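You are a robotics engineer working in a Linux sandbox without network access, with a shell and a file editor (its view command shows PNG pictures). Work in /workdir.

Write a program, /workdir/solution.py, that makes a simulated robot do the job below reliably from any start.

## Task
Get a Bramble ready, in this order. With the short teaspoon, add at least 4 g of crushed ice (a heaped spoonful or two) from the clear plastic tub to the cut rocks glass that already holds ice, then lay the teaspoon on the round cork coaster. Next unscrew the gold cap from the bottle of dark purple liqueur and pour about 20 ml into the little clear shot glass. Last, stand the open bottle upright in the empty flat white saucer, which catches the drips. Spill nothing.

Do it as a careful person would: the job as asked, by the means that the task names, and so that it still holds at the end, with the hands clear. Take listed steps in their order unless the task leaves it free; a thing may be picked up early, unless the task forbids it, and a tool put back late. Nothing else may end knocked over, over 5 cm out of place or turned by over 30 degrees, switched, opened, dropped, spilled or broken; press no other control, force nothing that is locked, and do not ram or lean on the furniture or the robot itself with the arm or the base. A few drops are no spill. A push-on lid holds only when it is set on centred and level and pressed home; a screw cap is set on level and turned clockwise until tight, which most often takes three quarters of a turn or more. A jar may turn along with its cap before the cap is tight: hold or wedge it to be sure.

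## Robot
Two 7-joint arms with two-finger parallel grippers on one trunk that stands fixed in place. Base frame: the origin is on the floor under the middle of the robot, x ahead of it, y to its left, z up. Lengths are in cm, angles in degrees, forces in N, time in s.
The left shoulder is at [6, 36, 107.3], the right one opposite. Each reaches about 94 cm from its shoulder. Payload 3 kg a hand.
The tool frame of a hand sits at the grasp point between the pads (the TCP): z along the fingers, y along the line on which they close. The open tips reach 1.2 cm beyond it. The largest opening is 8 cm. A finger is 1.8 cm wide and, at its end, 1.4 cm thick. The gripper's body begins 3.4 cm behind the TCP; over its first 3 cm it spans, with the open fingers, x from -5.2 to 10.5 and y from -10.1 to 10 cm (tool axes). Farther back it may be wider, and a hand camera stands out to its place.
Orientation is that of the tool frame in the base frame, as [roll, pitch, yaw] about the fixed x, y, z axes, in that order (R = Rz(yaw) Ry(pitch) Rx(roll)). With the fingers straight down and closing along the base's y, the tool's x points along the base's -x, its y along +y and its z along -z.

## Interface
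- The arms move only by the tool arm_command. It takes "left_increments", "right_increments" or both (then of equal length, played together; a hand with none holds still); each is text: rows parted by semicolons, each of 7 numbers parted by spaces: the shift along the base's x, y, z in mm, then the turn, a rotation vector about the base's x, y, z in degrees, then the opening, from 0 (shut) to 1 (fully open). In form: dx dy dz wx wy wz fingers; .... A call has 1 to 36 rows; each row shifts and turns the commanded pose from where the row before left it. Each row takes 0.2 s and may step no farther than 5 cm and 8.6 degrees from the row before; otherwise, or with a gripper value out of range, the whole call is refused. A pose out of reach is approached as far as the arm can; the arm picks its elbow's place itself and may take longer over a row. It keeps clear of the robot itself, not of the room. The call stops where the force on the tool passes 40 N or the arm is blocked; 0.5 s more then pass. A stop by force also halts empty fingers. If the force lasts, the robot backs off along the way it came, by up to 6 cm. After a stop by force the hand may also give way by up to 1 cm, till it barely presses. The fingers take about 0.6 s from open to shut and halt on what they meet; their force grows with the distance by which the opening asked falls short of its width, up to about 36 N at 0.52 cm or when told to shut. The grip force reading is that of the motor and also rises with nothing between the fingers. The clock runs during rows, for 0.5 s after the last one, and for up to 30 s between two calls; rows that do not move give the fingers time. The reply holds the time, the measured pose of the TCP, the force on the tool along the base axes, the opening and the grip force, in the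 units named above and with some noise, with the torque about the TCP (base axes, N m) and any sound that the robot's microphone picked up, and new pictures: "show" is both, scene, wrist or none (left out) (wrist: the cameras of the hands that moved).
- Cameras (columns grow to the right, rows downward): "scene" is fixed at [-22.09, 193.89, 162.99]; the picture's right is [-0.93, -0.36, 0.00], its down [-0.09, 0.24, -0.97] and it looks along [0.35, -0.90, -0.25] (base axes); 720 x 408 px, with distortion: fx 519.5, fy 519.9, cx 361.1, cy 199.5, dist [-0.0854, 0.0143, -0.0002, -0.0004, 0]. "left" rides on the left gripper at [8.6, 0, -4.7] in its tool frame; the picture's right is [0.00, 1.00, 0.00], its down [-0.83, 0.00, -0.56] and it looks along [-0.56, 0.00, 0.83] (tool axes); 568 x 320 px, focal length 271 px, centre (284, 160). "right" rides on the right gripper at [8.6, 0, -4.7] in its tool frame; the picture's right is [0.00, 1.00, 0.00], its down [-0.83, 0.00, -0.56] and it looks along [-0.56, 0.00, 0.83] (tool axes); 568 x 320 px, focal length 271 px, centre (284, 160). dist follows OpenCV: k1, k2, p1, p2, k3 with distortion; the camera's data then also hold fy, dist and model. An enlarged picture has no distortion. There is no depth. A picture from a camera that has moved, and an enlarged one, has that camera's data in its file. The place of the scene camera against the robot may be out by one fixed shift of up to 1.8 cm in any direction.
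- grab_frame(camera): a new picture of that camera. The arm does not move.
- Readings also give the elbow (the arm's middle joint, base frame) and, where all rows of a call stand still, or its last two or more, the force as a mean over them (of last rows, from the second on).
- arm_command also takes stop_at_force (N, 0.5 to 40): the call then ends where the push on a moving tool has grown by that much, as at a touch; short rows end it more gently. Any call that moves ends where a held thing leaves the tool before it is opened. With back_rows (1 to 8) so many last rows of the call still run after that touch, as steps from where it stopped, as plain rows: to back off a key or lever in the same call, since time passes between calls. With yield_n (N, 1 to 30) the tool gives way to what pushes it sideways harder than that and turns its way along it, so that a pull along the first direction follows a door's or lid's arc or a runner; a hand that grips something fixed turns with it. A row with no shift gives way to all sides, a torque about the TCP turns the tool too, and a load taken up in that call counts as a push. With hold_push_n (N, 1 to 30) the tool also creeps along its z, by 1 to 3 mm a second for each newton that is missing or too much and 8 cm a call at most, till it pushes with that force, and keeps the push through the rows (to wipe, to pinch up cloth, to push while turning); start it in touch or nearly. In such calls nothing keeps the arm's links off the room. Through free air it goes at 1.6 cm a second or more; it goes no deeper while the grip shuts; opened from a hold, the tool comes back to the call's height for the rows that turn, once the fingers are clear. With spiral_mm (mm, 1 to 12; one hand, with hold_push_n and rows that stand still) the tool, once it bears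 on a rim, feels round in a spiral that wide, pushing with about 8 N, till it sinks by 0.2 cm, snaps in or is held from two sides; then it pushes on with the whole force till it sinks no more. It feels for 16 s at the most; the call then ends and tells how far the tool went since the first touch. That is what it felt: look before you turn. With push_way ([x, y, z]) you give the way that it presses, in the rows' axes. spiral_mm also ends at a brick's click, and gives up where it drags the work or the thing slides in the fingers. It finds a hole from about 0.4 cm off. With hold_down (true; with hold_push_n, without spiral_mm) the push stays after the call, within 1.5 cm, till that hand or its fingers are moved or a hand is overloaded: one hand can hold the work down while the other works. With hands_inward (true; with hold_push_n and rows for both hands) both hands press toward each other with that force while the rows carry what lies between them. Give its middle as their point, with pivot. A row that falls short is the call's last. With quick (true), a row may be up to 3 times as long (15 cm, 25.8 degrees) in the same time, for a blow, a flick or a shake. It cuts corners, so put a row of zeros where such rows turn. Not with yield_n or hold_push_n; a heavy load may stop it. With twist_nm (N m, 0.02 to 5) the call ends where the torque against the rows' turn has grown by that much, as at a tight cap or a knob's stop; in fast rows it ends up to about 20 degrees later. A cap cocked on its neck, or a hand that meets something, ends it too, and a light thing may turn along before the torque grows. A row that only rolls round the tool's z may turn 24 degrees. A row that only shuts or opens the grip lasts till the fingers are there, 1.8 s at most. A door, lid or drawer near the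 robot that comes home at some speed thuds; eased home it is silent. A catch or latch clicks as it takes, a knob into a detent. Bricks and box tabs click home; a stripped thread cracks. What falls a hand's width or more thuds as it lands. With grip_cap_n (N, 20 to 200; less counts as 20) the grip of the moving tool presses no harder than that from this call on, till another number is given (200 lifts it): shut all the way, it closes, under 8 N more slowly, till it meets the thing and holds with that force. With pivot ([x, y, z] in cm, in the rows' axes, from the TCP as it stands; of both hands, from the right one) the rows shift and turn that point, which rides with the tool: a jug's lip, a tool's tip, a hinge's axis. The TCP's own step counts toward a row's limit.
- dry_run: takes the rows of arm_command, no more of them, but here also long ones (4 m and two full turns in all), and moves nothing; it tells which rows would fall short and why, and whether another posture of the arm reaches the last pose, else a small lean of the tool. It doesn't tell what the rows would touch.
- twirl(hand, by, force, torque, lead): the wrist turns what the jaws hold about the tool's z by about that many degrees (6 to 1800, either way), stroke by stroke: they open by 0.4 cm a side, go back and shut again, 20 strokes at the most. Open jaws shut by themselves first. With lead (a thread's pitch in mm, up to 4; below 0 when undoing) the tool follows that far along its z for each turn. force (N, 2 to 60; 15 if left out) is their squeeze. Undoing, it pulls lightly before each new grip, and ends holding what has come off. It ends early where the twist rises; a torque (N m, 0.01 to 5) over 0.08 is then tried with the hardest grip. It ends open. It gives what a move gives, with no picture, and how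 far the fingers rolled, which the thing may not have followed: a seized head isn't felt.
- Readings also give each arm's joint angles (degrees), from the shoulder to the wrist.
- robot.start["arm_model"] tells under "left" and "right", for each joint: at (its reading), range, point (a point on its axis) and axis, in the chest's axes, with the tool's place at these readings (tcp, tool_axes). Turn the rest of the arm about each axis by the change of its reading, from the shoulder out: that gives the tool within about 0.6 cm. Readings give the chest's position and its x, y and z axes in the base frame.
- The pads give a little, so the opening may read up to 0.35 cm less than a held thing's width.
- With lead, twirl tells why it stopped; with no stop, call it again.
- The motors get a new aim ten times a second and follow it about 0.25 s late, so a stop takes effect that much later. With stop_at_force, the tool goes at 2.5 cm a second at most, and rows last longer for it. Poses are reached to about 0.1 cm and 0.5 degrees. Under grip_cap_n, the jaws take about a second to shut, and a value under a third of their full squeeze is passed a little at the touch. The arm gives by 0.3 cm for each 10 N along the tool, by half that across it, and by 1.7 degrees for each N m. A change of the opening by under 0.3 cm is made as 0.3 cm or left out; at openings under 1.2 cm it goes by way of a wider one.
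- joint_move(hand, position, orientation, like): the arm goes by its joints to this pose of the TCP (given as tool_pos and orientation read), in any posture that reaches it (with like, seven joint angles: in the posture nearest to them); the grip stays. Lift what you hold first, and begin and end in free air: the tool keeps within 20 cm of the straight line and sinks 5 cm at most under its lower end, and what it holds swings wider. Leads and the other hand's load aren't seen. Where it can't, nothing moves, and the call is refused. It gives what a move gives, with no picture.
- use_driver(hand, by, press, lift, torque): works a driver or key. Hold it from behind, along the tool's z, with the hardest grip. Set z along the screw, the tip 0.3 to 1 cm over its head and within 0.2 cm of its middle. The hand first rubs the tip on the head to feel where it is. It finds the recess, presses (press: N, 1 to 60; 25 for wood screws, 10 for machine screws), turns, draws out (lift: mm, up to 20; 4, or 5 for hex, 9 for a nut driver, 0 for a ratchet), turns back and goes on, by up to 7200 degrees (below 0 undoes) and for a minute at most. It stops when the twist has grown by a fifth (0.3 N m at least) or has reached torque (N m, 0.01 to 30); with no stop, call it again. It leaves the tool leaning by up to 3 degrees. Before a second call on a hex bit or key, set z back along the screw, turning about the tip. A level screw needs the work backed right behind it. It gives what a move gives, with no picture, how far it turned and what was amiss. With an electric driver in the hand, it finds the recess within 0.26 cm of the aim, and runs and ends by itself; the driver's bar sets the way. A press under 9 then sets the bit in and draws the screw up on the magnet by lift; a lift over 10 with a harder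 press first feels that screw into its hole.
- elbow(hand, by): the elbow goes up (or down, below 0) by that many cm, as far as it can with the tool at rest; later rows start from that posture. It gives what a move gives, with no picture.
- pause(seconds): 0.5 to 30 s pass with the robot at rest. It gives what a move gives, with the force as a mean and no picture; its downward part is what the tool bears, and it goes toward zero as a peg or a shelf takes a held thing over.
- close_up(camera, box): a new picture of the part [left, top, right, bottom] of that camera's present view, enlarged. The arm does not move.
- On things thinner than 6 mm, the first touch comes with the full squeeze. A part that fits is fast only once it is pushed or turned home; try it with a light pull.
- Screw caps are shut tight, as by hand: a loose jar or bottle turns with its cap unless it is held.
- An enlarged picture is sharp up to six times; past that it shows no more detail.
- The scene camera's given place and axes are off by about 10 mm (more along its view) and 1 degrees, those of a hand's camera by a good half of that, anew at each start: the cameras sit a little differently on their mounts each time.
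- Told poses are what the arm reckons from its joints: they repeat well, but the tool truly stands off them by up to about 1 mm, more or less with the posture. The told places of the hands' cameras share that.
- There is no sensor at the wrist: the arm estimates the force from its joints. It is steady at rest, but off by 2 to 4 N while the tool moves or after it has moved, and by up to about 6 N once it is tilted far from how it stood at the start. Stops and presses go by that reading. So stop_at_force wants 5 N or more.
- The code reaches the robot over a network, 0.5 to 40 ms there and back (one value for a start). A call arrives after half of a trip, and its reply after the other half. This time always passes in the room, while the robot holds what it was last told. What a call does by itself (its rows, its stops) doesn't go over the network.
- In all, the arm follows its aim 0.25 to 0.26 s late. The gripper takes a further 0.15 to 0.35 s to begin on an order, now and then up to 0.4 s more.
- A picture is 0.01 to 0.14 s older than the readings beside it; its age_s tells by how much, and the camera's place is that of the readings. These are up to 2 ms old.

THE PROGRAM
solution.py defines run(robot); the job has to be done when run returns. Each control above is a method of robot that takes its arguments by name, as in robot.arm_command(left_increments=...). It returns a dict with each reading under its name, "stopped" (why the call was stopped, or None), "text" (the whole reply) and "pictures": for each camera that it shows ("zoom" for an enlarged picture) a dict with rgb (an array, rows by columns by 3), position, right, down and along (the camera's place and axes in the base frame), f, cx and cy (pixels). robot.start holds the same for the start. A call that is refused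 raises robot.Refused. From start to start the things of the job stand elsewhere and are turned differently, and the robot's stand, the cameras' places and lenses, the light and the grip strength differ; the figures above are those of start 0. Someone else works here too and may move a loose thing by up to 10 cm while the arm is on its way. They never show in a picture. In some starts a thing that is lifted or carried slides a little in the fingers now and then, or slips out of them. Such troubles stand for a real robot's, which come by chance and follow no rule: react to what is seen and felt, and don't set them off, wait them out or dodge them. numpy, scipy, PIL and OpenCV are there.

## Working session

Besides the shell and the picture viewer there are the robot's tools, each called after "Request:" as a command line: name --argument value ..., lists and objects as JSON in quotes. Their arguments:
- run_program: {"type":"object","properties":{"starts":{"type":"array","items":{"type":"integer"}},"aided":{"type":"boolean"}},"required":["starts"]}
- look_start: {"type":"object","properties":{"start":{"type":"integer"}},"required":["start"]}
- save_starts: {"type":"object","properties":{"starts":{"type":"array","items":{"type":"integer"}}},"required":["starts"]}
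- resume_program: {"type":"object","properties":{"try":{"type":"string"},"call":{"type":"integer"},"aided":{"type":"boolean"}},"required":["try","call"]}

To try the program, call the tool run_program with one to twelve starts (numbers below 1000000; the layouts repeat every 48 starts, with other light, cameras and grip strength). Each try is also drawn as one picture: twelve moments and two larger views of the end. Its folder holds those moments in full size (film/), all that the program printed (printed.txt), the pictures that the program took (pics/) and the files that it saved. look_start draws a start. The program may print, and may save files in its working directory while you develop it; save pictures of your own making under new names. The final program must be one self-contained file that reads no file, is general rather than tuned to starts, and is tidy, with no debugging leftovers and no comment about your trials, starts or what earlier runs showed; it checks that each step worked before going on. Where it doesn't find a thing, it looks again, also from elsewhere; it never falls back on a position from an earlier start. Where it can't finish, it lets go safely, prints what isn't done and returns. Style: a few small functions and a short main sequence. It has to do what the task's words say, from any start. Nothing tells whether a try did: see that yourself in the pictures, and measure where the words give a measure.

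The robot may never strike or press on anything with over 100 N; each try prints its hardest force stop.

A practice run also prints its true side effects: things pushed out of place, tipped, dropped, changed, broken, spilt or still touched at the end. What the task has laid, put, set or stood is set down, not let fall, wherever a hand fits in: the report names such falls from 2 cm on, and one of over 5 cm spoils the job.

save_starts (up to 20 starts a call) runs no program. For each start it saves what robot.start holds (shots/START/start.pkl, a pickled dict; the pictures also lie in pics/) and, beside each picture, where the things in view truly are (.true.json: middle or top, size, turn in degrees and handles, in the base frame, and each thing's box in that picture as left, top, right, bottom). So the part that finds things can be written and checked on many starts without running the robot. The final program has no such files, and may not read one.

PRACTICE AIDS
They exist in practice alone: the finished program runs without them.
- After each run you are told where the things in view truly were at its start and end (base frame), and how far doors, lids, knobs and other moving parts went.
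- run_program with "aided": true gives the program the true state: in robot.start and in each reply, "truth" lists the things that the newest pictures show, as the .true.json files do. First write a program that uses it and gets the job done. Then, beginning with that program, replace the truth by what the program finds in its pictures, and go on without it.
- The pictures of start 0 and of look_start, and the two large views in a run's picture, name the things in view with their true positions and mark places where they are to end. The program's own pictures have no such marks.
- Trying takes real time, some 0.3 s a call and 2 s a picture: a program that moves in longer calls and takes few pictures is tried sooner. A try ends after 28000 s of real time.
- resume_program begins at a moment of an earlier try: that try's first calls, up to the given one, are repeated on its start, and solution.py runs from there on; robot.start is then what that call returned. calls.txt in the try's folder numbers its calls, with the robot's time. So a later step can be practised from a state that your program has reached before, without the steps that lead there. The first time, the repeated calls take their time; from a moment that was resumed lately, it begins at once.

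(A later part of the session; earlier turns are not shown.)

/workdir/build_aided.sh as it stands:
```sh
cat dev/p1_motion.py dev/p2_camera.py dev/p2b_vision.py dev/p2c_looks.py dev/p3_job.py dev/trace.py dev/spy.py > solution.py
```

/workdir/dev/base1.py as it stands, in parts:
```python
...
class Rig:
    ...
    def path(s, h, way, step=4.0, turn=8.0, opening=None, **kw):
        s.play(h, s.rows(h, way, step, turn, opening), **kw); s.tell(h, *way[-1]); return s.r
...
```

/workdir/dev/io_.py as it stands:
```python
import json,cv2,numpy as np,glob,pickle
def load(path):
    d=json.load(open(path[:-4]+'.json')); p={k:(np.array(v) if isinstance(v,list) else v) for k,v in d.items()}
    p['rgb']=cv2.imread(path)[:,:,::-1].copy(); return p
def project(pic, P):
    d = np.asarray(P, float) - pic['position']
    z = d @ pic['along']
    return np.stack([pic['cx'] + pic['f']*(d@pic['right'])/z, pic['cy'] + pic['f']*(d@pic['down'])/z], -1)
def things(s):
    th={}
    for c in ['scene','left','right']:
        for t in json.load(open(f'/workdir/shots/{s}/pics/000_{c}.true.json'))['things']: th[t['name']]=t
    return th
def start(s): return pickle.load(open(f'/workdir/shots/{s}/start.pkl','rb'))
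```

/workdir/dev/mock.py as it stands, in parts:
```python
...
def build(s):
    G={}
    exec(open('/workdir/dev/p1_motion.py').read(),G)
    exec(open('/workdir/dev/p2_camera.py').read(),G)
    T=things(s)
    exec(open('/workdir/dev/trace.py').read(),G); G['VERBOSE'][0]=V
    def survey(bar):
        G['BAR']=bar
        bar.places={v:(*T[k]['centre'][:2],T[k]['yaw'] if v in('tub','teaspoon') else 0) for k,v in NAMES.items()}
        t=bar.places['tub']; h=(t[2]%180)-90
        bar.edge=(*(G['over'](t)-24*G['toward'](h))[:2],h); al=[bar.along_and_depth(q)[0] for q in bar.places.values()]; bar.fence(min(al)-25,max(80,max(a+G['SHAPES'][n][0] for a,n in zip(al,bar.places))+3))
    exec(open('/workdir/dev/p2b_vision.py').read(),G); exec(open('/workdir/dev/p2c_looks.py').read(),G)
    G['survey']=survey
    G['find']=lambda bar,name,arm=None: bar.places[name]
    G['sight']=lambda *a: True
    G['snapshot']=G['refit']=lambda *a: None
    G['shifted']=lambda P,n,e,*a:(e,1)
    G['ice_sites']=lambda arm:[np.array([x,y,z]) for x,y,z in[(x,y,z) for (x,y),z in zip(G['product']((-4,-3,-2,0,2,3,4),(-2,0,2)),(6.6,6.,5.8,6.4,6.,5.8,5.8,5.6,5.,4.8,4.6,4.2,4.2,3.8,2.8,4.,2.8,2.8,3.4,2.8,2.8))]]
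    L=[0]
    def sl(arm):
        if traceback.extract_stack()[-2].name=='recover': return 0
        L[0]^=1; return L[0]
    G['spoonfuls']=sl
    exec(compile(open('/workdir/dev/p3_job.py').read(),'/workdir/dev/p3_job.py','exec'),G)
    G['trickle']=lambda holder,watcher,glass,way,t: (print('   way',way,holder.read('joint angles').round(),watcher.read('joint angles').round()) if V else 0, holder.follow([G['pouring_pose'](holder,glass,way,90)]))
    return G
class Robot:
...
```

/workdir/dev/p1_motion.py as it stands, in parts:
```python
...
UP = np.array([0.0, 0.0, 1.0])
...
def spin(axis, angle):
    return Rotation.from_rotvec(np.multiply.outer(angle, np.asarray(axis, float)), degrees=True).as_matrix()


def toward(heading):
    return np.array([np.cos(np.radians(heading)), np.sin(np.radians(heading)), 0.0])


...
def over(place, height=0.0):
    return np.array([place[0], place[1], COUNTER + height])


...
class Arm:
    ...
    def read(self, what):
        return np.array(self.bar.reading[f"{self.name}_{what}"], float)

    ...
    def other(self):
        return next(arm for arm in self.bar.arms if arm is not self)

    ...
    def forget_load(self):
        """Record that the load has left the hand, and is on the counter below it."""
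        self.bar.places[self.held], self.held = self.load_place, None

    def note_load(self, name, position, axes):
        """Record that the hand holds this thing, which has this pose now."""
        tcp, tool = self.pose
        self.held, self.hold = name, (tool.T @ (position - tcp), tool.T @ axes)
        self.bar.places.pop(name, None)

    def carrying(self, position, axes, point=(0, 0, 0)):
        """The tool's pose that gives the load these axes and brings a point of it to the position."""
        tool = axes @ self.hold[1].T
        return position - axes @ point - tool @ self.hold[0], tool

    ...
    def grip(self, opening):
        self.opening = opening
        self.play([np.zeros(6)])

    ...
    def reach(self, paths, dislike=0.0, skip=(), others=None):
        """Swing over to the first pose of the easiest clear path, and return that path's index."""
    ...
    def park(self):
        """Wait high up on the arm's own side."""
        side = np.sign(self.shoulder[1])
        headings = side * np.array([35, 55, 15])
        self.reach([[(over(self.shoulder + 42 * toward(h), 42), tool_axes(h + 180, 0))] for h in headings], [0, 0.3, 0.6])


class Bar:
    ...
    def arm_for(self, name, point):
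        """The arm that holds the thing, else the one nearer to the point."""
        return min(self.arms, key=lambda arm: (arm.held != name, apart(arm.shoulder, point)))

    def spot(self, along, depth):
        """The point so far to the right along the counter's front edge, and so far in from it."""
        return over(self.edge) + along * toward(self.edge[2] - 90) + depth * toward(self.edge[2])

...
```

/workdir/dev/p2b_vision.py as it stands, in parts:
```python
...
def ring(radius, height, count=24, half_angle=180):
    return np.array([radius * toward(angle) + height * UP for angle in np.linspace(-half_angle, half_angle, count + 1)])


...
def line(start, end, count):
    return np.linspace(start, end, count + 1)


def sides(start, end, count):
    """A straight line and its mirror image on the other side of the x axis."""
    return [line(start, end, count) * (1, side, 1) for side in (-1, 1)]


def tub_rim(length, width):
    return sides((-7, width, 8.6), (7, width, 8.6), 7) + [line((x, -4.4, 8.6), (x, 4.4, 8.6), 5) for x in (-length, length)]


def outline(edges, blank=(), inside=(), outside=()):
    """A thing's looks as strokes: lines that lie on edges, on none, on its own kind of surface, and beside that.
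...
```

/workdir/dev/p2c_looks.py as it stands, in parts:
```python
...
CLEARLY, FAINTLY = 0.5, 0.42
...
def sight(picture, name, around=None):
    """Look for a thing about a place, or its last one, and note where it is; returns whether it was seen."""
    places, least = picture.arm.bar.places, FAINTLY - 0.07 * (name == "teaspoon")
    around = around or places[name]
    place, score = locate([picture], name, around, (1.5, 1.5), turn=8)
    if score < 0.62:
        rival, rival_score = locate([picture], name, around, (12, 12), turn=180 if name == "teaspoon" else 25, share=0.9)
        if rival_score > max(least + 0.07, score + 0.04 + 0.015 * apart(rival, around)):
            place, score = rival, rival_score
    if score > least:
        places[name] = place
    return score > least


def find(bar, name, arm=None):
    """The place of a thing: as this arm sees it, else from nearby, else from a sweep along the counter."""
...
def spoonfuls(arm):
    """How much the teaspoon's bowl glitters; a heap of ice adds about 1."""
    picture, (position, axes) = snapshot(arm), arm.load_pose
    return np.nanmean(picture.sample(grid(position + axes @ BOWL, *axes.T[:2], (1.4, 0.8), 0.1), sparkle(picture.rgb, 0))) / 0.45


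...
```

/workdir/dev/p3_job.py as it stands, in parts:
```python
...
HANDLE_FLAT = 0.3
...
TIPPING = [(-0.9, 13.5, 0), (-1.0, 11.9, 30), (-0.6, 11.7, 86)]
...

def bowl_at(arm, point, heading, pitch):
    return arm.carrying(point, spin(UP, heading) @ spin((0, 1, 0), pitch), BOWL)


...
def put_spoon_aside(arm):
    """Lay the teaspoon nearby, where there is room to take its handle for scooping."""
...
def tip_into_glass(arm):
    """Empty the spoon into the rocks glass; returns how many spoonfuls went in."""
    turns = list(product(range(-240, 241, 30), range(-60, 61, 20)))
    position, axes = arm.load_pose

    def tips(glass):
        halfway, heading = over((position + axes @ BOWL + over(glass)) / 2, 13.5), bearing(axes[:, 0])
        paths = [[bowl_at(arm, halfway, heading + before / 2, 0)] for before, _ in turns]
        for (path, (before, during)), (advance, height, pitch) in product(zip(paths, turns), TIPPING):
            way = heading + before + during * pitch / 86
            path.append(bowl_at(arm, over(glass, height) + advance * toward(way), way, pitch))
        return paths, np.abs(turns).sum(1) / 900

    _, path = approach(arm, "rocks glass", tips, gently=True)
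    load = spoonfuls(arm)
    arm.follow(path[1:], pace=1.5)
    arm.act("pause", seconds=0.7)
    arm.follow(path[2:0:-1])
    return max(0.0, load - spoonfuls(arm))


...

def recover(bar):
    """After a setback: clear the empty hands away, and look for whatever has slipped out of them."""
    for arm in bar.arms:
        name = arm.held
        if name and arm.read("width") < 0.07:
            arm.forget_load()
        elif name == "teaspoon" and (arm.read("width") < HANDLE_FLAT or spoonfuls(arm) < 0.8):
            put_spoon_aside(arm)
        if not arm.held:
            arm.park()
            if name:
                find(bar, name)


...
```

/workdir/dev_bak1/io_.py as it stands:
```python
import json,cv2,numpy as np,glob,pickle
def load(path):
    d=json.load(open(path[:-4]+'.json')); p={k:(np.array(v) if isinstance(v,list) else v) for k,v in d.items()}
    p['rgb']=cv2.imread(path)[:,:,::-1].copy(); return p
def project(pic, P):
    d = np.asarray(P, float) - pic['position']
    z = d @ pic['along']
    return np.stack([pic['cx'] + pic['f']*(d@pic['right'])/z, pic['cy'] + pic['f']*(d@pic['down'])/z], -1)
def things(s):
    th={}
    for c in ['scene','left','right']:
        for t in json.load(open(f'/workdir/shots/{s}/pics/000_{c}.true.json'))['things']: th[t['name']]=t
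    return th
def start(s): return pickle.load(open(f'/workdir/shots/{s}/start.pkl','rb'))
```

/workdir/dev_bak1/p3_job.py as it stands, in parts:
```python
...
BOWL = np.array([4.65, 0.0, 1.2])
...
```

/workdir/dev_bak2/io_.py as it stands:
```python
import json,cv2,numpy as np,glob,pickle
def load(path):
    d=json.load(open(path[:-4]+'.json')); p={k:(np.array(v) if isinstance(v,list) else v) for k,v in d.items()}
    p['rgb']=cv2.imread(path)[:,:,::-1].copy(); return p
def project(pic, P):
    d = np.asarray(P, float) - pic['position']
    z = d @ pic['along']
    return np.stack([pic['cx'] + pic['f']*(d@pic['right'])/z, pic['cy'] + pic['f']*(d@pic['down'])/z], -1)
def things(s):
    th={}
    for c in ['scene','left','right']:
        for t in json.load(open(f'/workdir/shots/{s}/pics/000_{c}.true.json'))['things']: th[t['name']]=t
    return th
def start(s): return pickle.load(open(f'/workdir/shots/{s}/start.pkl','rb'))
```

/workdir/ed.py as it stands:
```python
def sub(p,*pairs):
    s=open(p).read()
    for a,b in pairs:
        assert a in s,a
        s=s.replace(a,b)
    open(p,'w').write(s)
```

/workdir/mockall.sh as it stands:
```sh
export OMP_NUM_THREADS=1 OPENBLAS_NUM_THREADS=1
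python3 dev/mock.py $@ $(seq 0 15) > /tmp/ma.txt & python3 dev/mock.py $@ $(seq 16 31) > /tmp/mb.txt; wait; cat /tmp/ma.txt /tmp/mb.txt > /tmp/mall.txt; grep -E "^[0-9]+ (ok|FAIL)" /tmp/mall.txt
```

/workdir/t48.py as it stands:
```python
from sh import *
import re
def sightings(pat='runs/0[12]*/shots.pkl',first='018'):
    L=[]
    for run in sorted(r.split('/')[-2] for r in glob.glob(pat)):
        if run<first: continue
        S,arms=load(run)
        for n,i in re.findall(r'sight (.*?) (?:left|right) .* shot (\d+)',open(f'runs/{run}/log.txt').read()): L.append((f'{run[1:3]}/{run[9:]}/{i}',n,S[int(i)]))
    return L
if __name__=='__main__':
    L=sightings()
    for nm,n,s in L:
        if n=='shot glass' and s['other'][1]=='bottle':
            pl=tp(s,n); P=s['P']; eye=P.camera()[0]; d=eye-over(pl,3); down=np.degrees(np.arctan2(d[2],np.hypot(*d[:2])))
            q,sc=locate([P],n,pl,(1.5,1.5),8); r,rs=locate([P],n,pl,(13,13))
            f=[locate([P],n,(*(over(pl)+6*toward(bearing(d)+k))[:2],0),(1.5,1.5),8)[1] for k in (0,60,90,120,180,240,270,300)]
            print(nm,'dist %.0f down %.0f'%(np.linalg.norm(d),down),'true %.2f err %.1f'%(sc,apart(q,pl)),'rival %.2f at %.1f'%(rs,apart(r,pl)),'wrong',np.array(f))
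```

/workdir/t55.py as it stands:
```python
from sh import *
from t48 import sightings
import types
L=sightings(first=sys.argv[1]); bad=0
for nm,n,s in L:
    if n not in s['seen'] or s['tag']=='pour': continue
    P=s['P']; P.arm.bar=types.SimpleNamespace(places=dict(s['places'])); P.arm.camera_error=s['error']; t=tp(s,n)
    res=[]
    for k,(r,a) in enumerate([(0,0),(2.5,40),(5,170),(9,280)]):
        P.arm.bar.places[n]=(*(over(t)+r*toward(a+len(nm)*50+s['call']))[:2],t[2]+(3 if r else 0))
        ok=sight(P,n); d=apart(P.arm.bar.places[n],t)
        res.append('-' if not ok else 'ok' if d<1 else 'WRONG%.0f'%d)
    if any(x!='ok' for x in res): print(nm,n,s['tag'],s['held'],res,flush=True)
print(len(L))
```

```bash
cd /workdir && cat t47.py | head -40; python3 - <<'EOF'
from ed import sub
sub('dev/p2b_vision.py',
('''def tub_rim(length, width):
    return sides((-7, width, 8.6), (7, width, 8.6), 7) + [line((x, -4.4, 8.6), (x, 4.4, 8.6), 5) for x in (-length, length)]
''','''def tub_rim(length, width):
    corner = (6.6, 4, 0) + ring(width - 4, 8.6, 3, 35) @ spin(UP, -45)
    return (sides((-7, width, 8.6), (7, width, 8.6), 7) + [line((x, -4.4, 8.6), (x, 4.4, 8.6), 5) for x in (-length, length)]
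            + [corner * (x, y, 1) for x in (-1, 1) for y in (-1, 1)])
'''))
sub('dev/p2c_looks.py',
('FAINTLY - 0.07 * (name == "teaspoon")','{"teaspoon": 0.35, "tub": CLEARLY}.get(name, FAINTLY)'))
EOF
python3 -c "
from sh import *
print(tub_rim(8.9,6.3)[-1])"
```

```text
from sh import *
from io_ import start,things
import types
def startpics(st,arms=None):
    r=start(st); P=[]; arms=arms or {h:FakeArm(h) for h in('left','right')}
    for h,a in arms.items():
        a.pose=(np.array(r[h+'_tool_pos']),Rotation.from_euler('xyz',r[h+'_orientation'],degrees=True).as_matrix()); a.width=8; a.held=None; a.riding=types.MethodType(Arm.riding,a)
    for h,a in arms.items(): a.other=[b for b in arms.values() if b is not a][0]; P.append(Picture(a,r['pictures'][h]))
    return P
if __name__=='__main__':
  if sys.argv[1]=='tub':
    for st in range(32):
        P=startpics(st); t=things(st)['ice tub']; tub,sc=locate(P,'tub',(62,0,0),(30,66),step=1.2); inward=min(tub[2]-90,tub[2]+90,key=lambda w:swing(w,bearing(tub)))
        e,se=locate(P,'counter',(*(over(tub)-23*toward(inward))[:2],inward),(7,0),turn=25,step=.8)
        print(st,'%.1f %.2f e %.0f %.1f %.2f'%(apart(tub,t['centre']),sc,e[2],apart(e,t['centre']),se),end=' | ',flush=True)
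  else:
    for run in sorted(r.split('/')[-2] for r in glob.glob('runs/018*/shots.pkl'))+['016_start1','016_start4','016_start26']:
        S,arms=load(run); V=[s for s in S if s['tag'] in('survey','overview','find_counter') or 'find_counter' in s['who']]; P=[s['P'] for s in V]; e=V[-1]['edge']
        if run<'017':
            CAL=pickle.load(open('v/cal.pkl','rb'))
            for h in arms: arms[h].camera_error=CAL[int(run.split('start')[1]),h]
        mid=(*(over(e)+25*toward(e[2]-90)+17*toward(e[2]))[:2],e[2]); o=[]
        for n in("rocks glass", "coaster", "bottle", "shot glass", "saucer"):
            q,sc=locate(P,n,mid,(17,60),step=.9); o.append('%s %.1f %.2f'%(n[:3],apart(q,tp(V[-1],n)),sc))
        print(run,len(P),*o,sep=' | ')
[[8.87 4.4  8.6 ]
 [8.52 5.26 8.6 ]
 [7.86 5.92 8.6 ]
 [7.   6.27 8.6 ]]
```

```bash
cd /workdir && export OMP_NUM_THREADS=1 OPENBLAS_NUM_THREADS=1; python3 t47.py tub > /tmp/a & python3 t55.py 019 | grep -E "WRONG|^[0-9]+$|\['-"; wait; cat /tmp/a
```

```text
19/10/34 bottle approach None ['ok', 'WRONG1', 'ok', 'WRONG1']
19/11/8 teaspoon find None ['WRONG1', 'ok', 'WRONG2', 'WRONG2']
19/11/15 teaspoon approach None ['ok', 'WRONG1', 'ok', 'ok']
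19/2/33 bottle approach None ['ok', 'WRONG2', 'ok', 'ok']
19/7/16 tub approach teaspoon ['-', '-', '-', '-']
19/7/19 tub approach teaspoon ['-', '-', '-', '-']
163
0 0.6 0.70 e -0 22.9 0.55 | 1 0.7 0.80 e 1 24.6 0.66 | 2 0.1 0.67 e 0 23.4 0.71 | 3 0.9 0.64 e 1 24.8 0.46 | 4 0.6 0.68 e 0 24.4 0.55 | 5 0.6 0.77 e -0 24.7 0.54 | 6 0.4 0.62 e -1 23.5 0.40 | 7 0.4 0.75 e 2 25.2 0.55 | 8 0.9 0.47 e -46 23.5 0.42 | 9 0.1 0.70 e 0 22.9 0.74 | 10 0.1 0.67 e -1 23.2 0.58 | 11 1.8 0.72 e -0 23.4 0.55 | 12 0.5 0.69 e -1 20.0 0.48 | 13 0.6 0.74 e 1 23.7 0.62 | 14 0.4 0.47 e -2 23.8 0.36 | 15 1.0 0.69 e -0 23.7 0.64 | 16 0.2 0.79 e 0 22.5 0.65 | 17 0.5 0.72 e -0 22.6 0.63 | 18 1.9 0.47 e -0 23.6 0.57 | 19 0.7 0.70 e -0 22.6 0.73 | 20 0.9 0.79 e 0 23.9 0.68 | 21 0.5 0.61 e 2 22.6 0.51 | 22 0.4 0.52 e 0 23.8 0.65 | 23 0.8 0.75 e -0 23.7 0.62 | 24 0.5 0.71 e -0 22.5 0.59 | 25 0.8 0.67 e 1 25.0 0.51 | 26 0.1 0.69 e -1 23.0 0.63 | 27 1.4 0.64 e 0 23.8 0.67 | 28 1.1 0.69 e 1 23.4 0.52 | 29 0.8 0.73 e 1 23.3 0.48 | 30 1.0 0.54 e 1 23.4 0.57 | 31 1.1 0.52 e 0 22.7 0.68 | 
```

```bash
cd /workdir && python3 - <<'EOF'
from ed import sub
sub('dev/p3_job.py',
('''def recover(bar):
    """After a setback: clear the empty hands away, and look for whatever has slipped out of them."""
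    for arm in bar.arms:
        name = arm.held
        if name and arm.read("width") < 0.07:
            arm.forget_load()
        elif name == "teaspoon" and (arm.read("width") < HANDLE_FLAT or spoonfuls(arm) < 0.8):
            put_spoon_aside(arm)
        if not arm.held:
            arm.park()
            if name:
                find(bar, name)
''','''def recover(bar, thoroughly):
    """After a setback: clear the empty hands away, and look for what has slipped out of them, or for everything."""
    lost = [arm.held for arm in bar.arms if arm.held and arm.read("width") < 0.07]
    for arm in bar.arms:
        if arm.held in lost:
            arm.forget_load()
        if not arm.held:
            arm.park()
    for name in list(bar.places) if thoroughly else lost:
        with suppress(Setback):
            find(bar, name)
    for arm in bar.arms:
        if arm.held == "teaspoon" and (arm.read("width") < HANDLE_FLAT or spoonfuls(arm) < 0.8):
            put_spoon_aside(arm)
        if not arm.held:
            arm.park()
'''),
('recover(bar)\n','recover(bar, thoroughly=attempt == 2)\n'))
EOF
bash mockall.sh
```

```text
0 ok 217 cpu 9 []
1 ok 242 cpu 12 []
2 ok 213 cpu 10 []
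3 ok 243 cpu 12 []
4 ok 246 cpu 13 []
5 ok 216 cpu 12 []
6 ok 242 cpu 15 []
7 ok 222 cpu 14 []
8 ok 246 cpu 14 ['Setback: the left arm has no clear way.']
9 ok 246 cpu 14 []
10 ok 248 cpu 18 []
11 ok 221 cpu 11 []
12 ok 249 cpu 14 []
13 ok 217 cpu 12 []
14 ok 215 cpu 13 []
15 ok 219 cpu 9 []
16 ok 246 cpu 12 []
17 ok 241 cpu 12 []
18 ok 217 cpu 10 []
19 ok 215 cpu 12 []
20 ok 218 cpu 17 []
21 ok 218 cpu 13 []
22 ok 220 cpu 13 []
23 ok 216 cpu 16 []
24 ok 217 cpu 10 []
25 ok 215 cpu 11 []
26 ok 242 cpu 13 []
27 ok 219 cpu 10 []
28 ok 270 cpu 17 ['Setback: the left arm has no clear way.']
29 ok 219 cpu 11 []
30 ok 218 cpu 10 []
31 ok 217 cpu 10 []
```

```bash
cd /workdir && python3 dev/mock.py -v 28 | cut -c1-230 | grep -B12 -A3 "Setback" | head -50; bash build_aided.sh; python3 -m pyflakes solution.py 2>&1 | head
```

```text
  plan park right 0/3 end [ 40.4 -60.1 132. ] q [-24. -22.  -8. 104.  -3.  97.   3.] ease [34.2 42.7 56.2 69.7  4.4] cpu 0.1
  plan take_spoon left 3/118 end [55.9 20.1 91.6] q [ 11.  20.   4. 113.   8.  71.  17.] ease [ 1.3  3.1 56.6 58.9  3.3] cpu 1.0
  plan check_spoon left 24/66 end [ 61.1  21.1 103.9] q [10. 21.  3. 93.  7. 90. 17.] ease [ 3.4 15.4 56.6 69.   3.8] cpu 0.1
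  plan scoop left 18/180 end [ 72.   26.5 103.4] q [ 31.  26. -34.  94.  42.  70.  72.] ease [ 0.8  9.6 51.9 20.6  2.9] cpu 0.7
  plan FAILED tip_into_glass left 119 [ 30.7  26.2 -34.5  94.3  42.4  70.3  71.7]
     n 11 finite 9 bad [0 0 0 2 0] e.g. [ 61.   47.5 -59.2  72.2  20.8  83.3  97.7] [ 1.9 16.4 44.6 21.3  2.6]
     n 9 finite 8 bad [1 0 0 1 0] e.g. [ 61.4  57.1 -64.2  60.9  16.6  92.5  99.6] [ 2.  14.6 44.5 19.4  2.1]
     n 8 finite 4 bad [4 0 0 2 0] e.g. [ 57.4  67.1 -68.1  44.2  12.7 103.9 100.2] [ 1.  12.8 46.9 18.8  1.1]
     n 4 finite 0 bad [4 0 0 1 0] e.g. [ 45.5  77.6 -69.3  20.    6.8 119.8  99.6] [-3.5  9.5 47.2  0.   0.5]
Setback: the left arm has no clear way.
  plan park right 0/3 end [ 40.4 -60.1 132. ] q [-24. -22.  -8. 104.  -3.  97.   3.] ease [34.2 42.7 55.7 69.7  4.4] cpu 0.1
  plan put_aside left 194/258 end [63.5 44.6 91.6] q [ -5.  21. -10. 114.  34.  57.  54.] ease [ 2.2  3.1 62.3 47.   3.5] cpu 0.8
  plan park left 0/3 end [ 40.4  60.1 132. ] q [-18. -22. -12. 104.  -5.  97.   5.] ease [34.9 42.6 57.7 69.8  4.4] cpu 0.1
python3.13: No module named pyflakes
```

```bash
cd /workdir && cat > t58.py <<'EOF'
import sys; sys.path.insert(0,'/workdir/dev')
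from io_ import things,start
import numpy as np
print(start(0)['arm_model']['left']['range'])
for k in range(32):
    T=things(k); g=np.array(T['cut rocks glass']['centre'][:2]); t=np.array(T['ice tub']['centre'][:2]); s=np.array([6,36 if t[1]>0 else -36])
    print(k,'tub',t,'%.0f'%np.linalg.norm(t-s),'glass',g,'%.0f %.0f'%(np.linalg.norm(g-s),np.linalg.norm(g-s*(1,-1))),end=' |\n' if k%2 else ' | ')
EOF
python3 t58.py; python3 dev/mock.py -v 28 | cut -c1-200 | grep -E "tip_into|take_spoon|scoop"; grep -h "plan tip_into" <(bash mockall.sh -v >/dev/null; cat /tmp/mall.txt) | awk '{print $4}' | cut -d/ -f1 | sort -n | uniq -c | awk '{printf "%s:(%d,%d) ",$1,-240+30*int($2/7),-60+20*($2%7)}'
```

```text
[[-164.0, 164.0], [-99.0, 99.0], [-164.0, 164.0], [6.0, 174.0], [-164.0, 164.0], [-33.0, 179.0], [-209.0, 119.0]]
0 tub [72. 25.] 67 glass [71.7  3.7] 73 77 | 1 tub [67. 30.] 61 glass [61.1 10.9] 61 72 |
2 tub [77. 30.] 71 glass [71.2  9.9] 70 80 | 3 tub [67. 25.] 62 glass [67.2  8.2] 67 75 |
4 tub [72. 25.] 67 glass [67.4  2. ] 70 72 | 5 tub [67. 20.] 63 glass [64.4  2.1] 68 70 |
6 tub [67. 30.] 61 glass [65.2  7.8] 66 74 | 7 tub [72. 30.] 66 glass [71.4  4.9] 72 77 |
8 tub [ 65.  -36.8] 59 glass [ 47.7 -46.3] 43 92 | 9 tub [77. 25.] 72 glass [72.2  3.7] 74 77 |
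10 tub [77. 25.] 72 glass [75.9  6.5] 76 82 | 11 tub [72. 20.] 68 glass [68.2 -4.4] 74 70 |
12 tub [75.  29.9] 69 glass [73.6 12.6] 72 83 | 13 tub [72. 30.] 66 glass [66.  14.2] 64 78 |
14 tub [72. 30.] 66 glass [70.3 12.7] 68 81 | 15 tub [72. 25.] 67 glass [70.9  0.5] 74 74 |
16 tub [72. 30.] 66 glass [66.7 12.2] 65 78 | 17 tub [72. 30.] 66 glass [71.6  9.8] 71 80 |
18 tub [77. 30.] 71 glass [68.1 10.8] 67 78 | 19 tub [67. 30.] 61 glass [65.1  8.6] 65 74 |
20 tub [77. 25.] 72 glass [76.4  5.6] 77 82 | 21 tub [65.8 21.2] 62 glass [68.   6.3] 69 75 |
22 tub [72. 25.] 67 glass [65.7  7.8] 66 74 | 23 tub [77. 30.] 71 glass [76.7 13.7] 74 86 |
24 tub [72. 25.] 67 glass [71.2  9.5] 70 80 | 25 tub [67. 25.] 62 glass [66.2  0. ] 70 70 |
26 tub [72. 25.] 67 glass [68.   7.9] 68 76 | 27 tub [72. 20.] 68 glass [72.3  1. ] 75 76 |
28 tub [72. 25.] 67 glass [71.9  8.7] 71 80 | 29 tub [67. 30.] 61 glass [65.6  9.2] 65 75 |
30 tub [72. 25.] 67 glass [62.5  4.8] 65 70 | 31 tub [72. 25.] 67 glass [66.3  9.6] 66 76 |
  plan take_spoon left 3/118 end [55.9 20.1 91.6] q [ 11.  20.   4. 113.   8.  71.  17.] ease [ 1.3  3.1 56.6 58.9  3.3] cpu 1.0
  plan scoop left 18/180 end [ 72.   26.5 103.4] q [ 31.  26. -34.  94.  42.  70.  72.] ease [ 0.8  9.6 51.9 20.6  2.9] cpu 0.5
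  plan FAILED tip_into_glass left 119 [ 30.7  26.2 -34.5  94.3  42.4  70.3  71.7]
  plan take_spoon left 0/118 end [63.5 45.4 91.7] q [-17.  24.  -1. 110.  39.  65.  49.] ease [ 2.   2.1 64.2 49.5  3.6] cpu 0.7
  plan scoop left 18/180 end [ 72.   27.3 103.5] q [ 16.  25. -21.  95.  48.  72.  67.] ease [ 0.9 10.4 55.  25.3  3. ] cpu 0.7
  plan tip_into_glass left 58/119 end [ 72.1   9.3 108.7] q [ 69.  51. -57.  71.  -9.  79.  95.] ease [ 1.7 13.7 41.  23.9  2.6] cpu 0.1
  plan scoop left 55/180 end [ 72.   28.3 103.5] q [ 19.  26. -26.  94.  49.  74.  66.] ease [ 0.9 10.3 53.4 22.1  3. ] cpu 0.6
  plan tip_into_glass left 58/119 end [ 72.1   9.3 108.7] q [ 71.  54. -62.  71.  -5.  79.  93.] ease [ 1.7 13.7 40.4 26.2  2.6] cpu 0.1
1:(-60,-60) 3:(-60,0) 2:(-30,-60) 6:(-30,-40) 9:(-30,-20) 4:(-30,0) 1:(-30,20) 1:(-30,40) 1:(-30,60) 9:(0,-60) 19:(0,-40) 4:(0,-20) 2:(0,0) 1:(30,-60) 1:(30,0) 
```

```bash
cd /workdir && python3 - <<'EOF'
from ed import sub
sub('dev/p3_job.py',
('''def bowl_at(arm, point, heading, pitch):
    return arm.carrying(point, spin(UP, heading) @ spin((0, 1, 0), pitch), BOWL)
''','''def bowl_at(arm, point, heading, pitch, aslant=0):
    """The tool's pose that has the teaspoon's bowl at the point, and tipped forward or so much aslant."""
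    return arm.carrying(point, spin(UP, heading) @ spin(toward(90 + aslant), pitch), BOWL)
'''),
('turns = list(product(range(-240, 241, 30), range(-60, 61, 20)))','turns = list(product(range(-240, 241, 30), range(-60, 61, 20), SLANTS))'),
('''        paths = [[bowl_at(arm, halfway, heading + before / 2, 0)] for before, _ in turns]
        for (path, (before, during)), (advance, height, pitch) in product(zip(paths, turns), TIPPING):
            way = heading + before + during * pitch / 86
            path.append(bowl_at(arm, over(glass, height) + advance * toward(way), way, pitch))
        return paths, np.abs(turns).sum(1) / 900
''','''        paths = [[bowl_at(arm, halfway, heading + before / 2, 0)] for before, _, _ in turns]
        for (path, (before, during, aslant)), (advance, height, pitch) in product(zip(paths, turns), TIPPING):
            way = heading + before + during * pitch / 86
            path.append(bowl_at(arm, over(glass, height) + advance * toward(way + aslant), way, pitch, aslant))
        return paths, np.abs(turns) @ (1 / 900, 1 / 900, 1 / 60)
'''))
EOF
cat > t59.py <<'EOF'
"""tipping for forced holds"""
import sys; sys.path.insert(0,'/workdir/dev')
import mock, numpy as np, collections
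sl=eval(sys.argv[1]); C=collections.Counter(); F=[]
for k in (0,9,10,12,14,15,17,20,23,24,27,28,1,8,30):
  for along,lean in ((-2.3,36),(-1.5,25),(-3.2,25),(-2.3,15),(-2.3,46)):
    G=mock.build(k); G['SLANTS']=sl; r=mock.Robot(k,G); bar=G['Bar'](r); G['survey'](bar); arm=bar.arm_for('teaspoon',bar.places['tub']); arm.other.park()
    pl=(*bar.spot(0,7)[:2],bar.edge[2]-90); g=G['spoon_grasp'](pl,(along,0,lean,0)); arm.reach([[G['raised'](g,13)]]); arm.grip(.35); arm.grip(0)
    arm.note_load('teaspoon',G['over'](pl,13),G['spin'](G['UP'],pl[2])); S=G['ice_sites'](arm); step='';
    try:
        for _ in range(2):
            step='check'; G['check_spoon'](arm); step='scoop'; t=G['scoop'](arm,S); S=[s-G['UP']*(G['apart'](s,t)<2.5) for s in S]; step='tip'; G['tip_into_glass'](arm)
        C['ok']+=1
    except G['Setback'] as e: F.append((k,along,lean,step))
print(sl,C,F)
EOF
export OMP_NUM_THREADS=1 OPENBLAS_NUM_THREADS=1; python3 t59.py '(0,)' & python3 t59.py '(0,-35,35)'; wait
```

```text
(0,) Counter({'ok': 57}) [(0, -2.3, 15, 'scoop'), (9, -2.3, 15, 'scoop'), (10, -2.3, 15, 'scoop'), (12, -2.3, 15, 'scoop'), (14, -2.3, 15, 'scoop'), (15, -2.3, 15, 'scoop'), (17, -2.3, 15, 'scoop'), (20, -2.3, 15, 'scoop'), (23, -1.5, 25, 'tip'), (23, -3.2, 25, 'tip'), (23, -2.3, 15, 'tip'), (24, -2.3, 15, 'scoop'), (27, -2.3, 15, 'scoop'), (28, -1.5, 25, 'tip'), (28, -2.3, 15, 'tip'), (1, -2.3, 15, 'scoop'), (8, -2.3, 15, 'scoop'), (30, -2.3, 15, 'scoop')]
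(0, -35, 35) Counter({'ok': 60}) [(0, -2.3, 15, 'scoop'), (9, -2.3, 15, 'scoop'), (10, -2.3, 15, 'scoop'), (12, -2.3, 15, 'scoop'), (14, -2.3, 15, 'scoop'), (15, -2.3, 15, 'scoop'), (17, -2.3, 15, 'scoop'), (20, -2.3, 15, 'scoop'), (23, -2.3, 15, 'scoop'), (24, -2.3, 15, 'scoop'), (27, -2.3, 15, 'scoop'), (28, -2.3, 15, 'scoop'), (1, -2.3, 15, 'scoop'), (8, -2.3, 15, 'scoop'), (30, -2.3, 15, 'scoop')]
```

```bash
cd /workdir && sed -i 's/range(-60, 61, 20), SLANTS))/range(-60, 61, 20), (0, -35, 35)))/' dev/p3_job.py && python3 dev/mock.py 28 23 && bash build_aided.sh
```

```text
28 ok 216 cpu 11 []
23 ok 216 cpu 11 []
```

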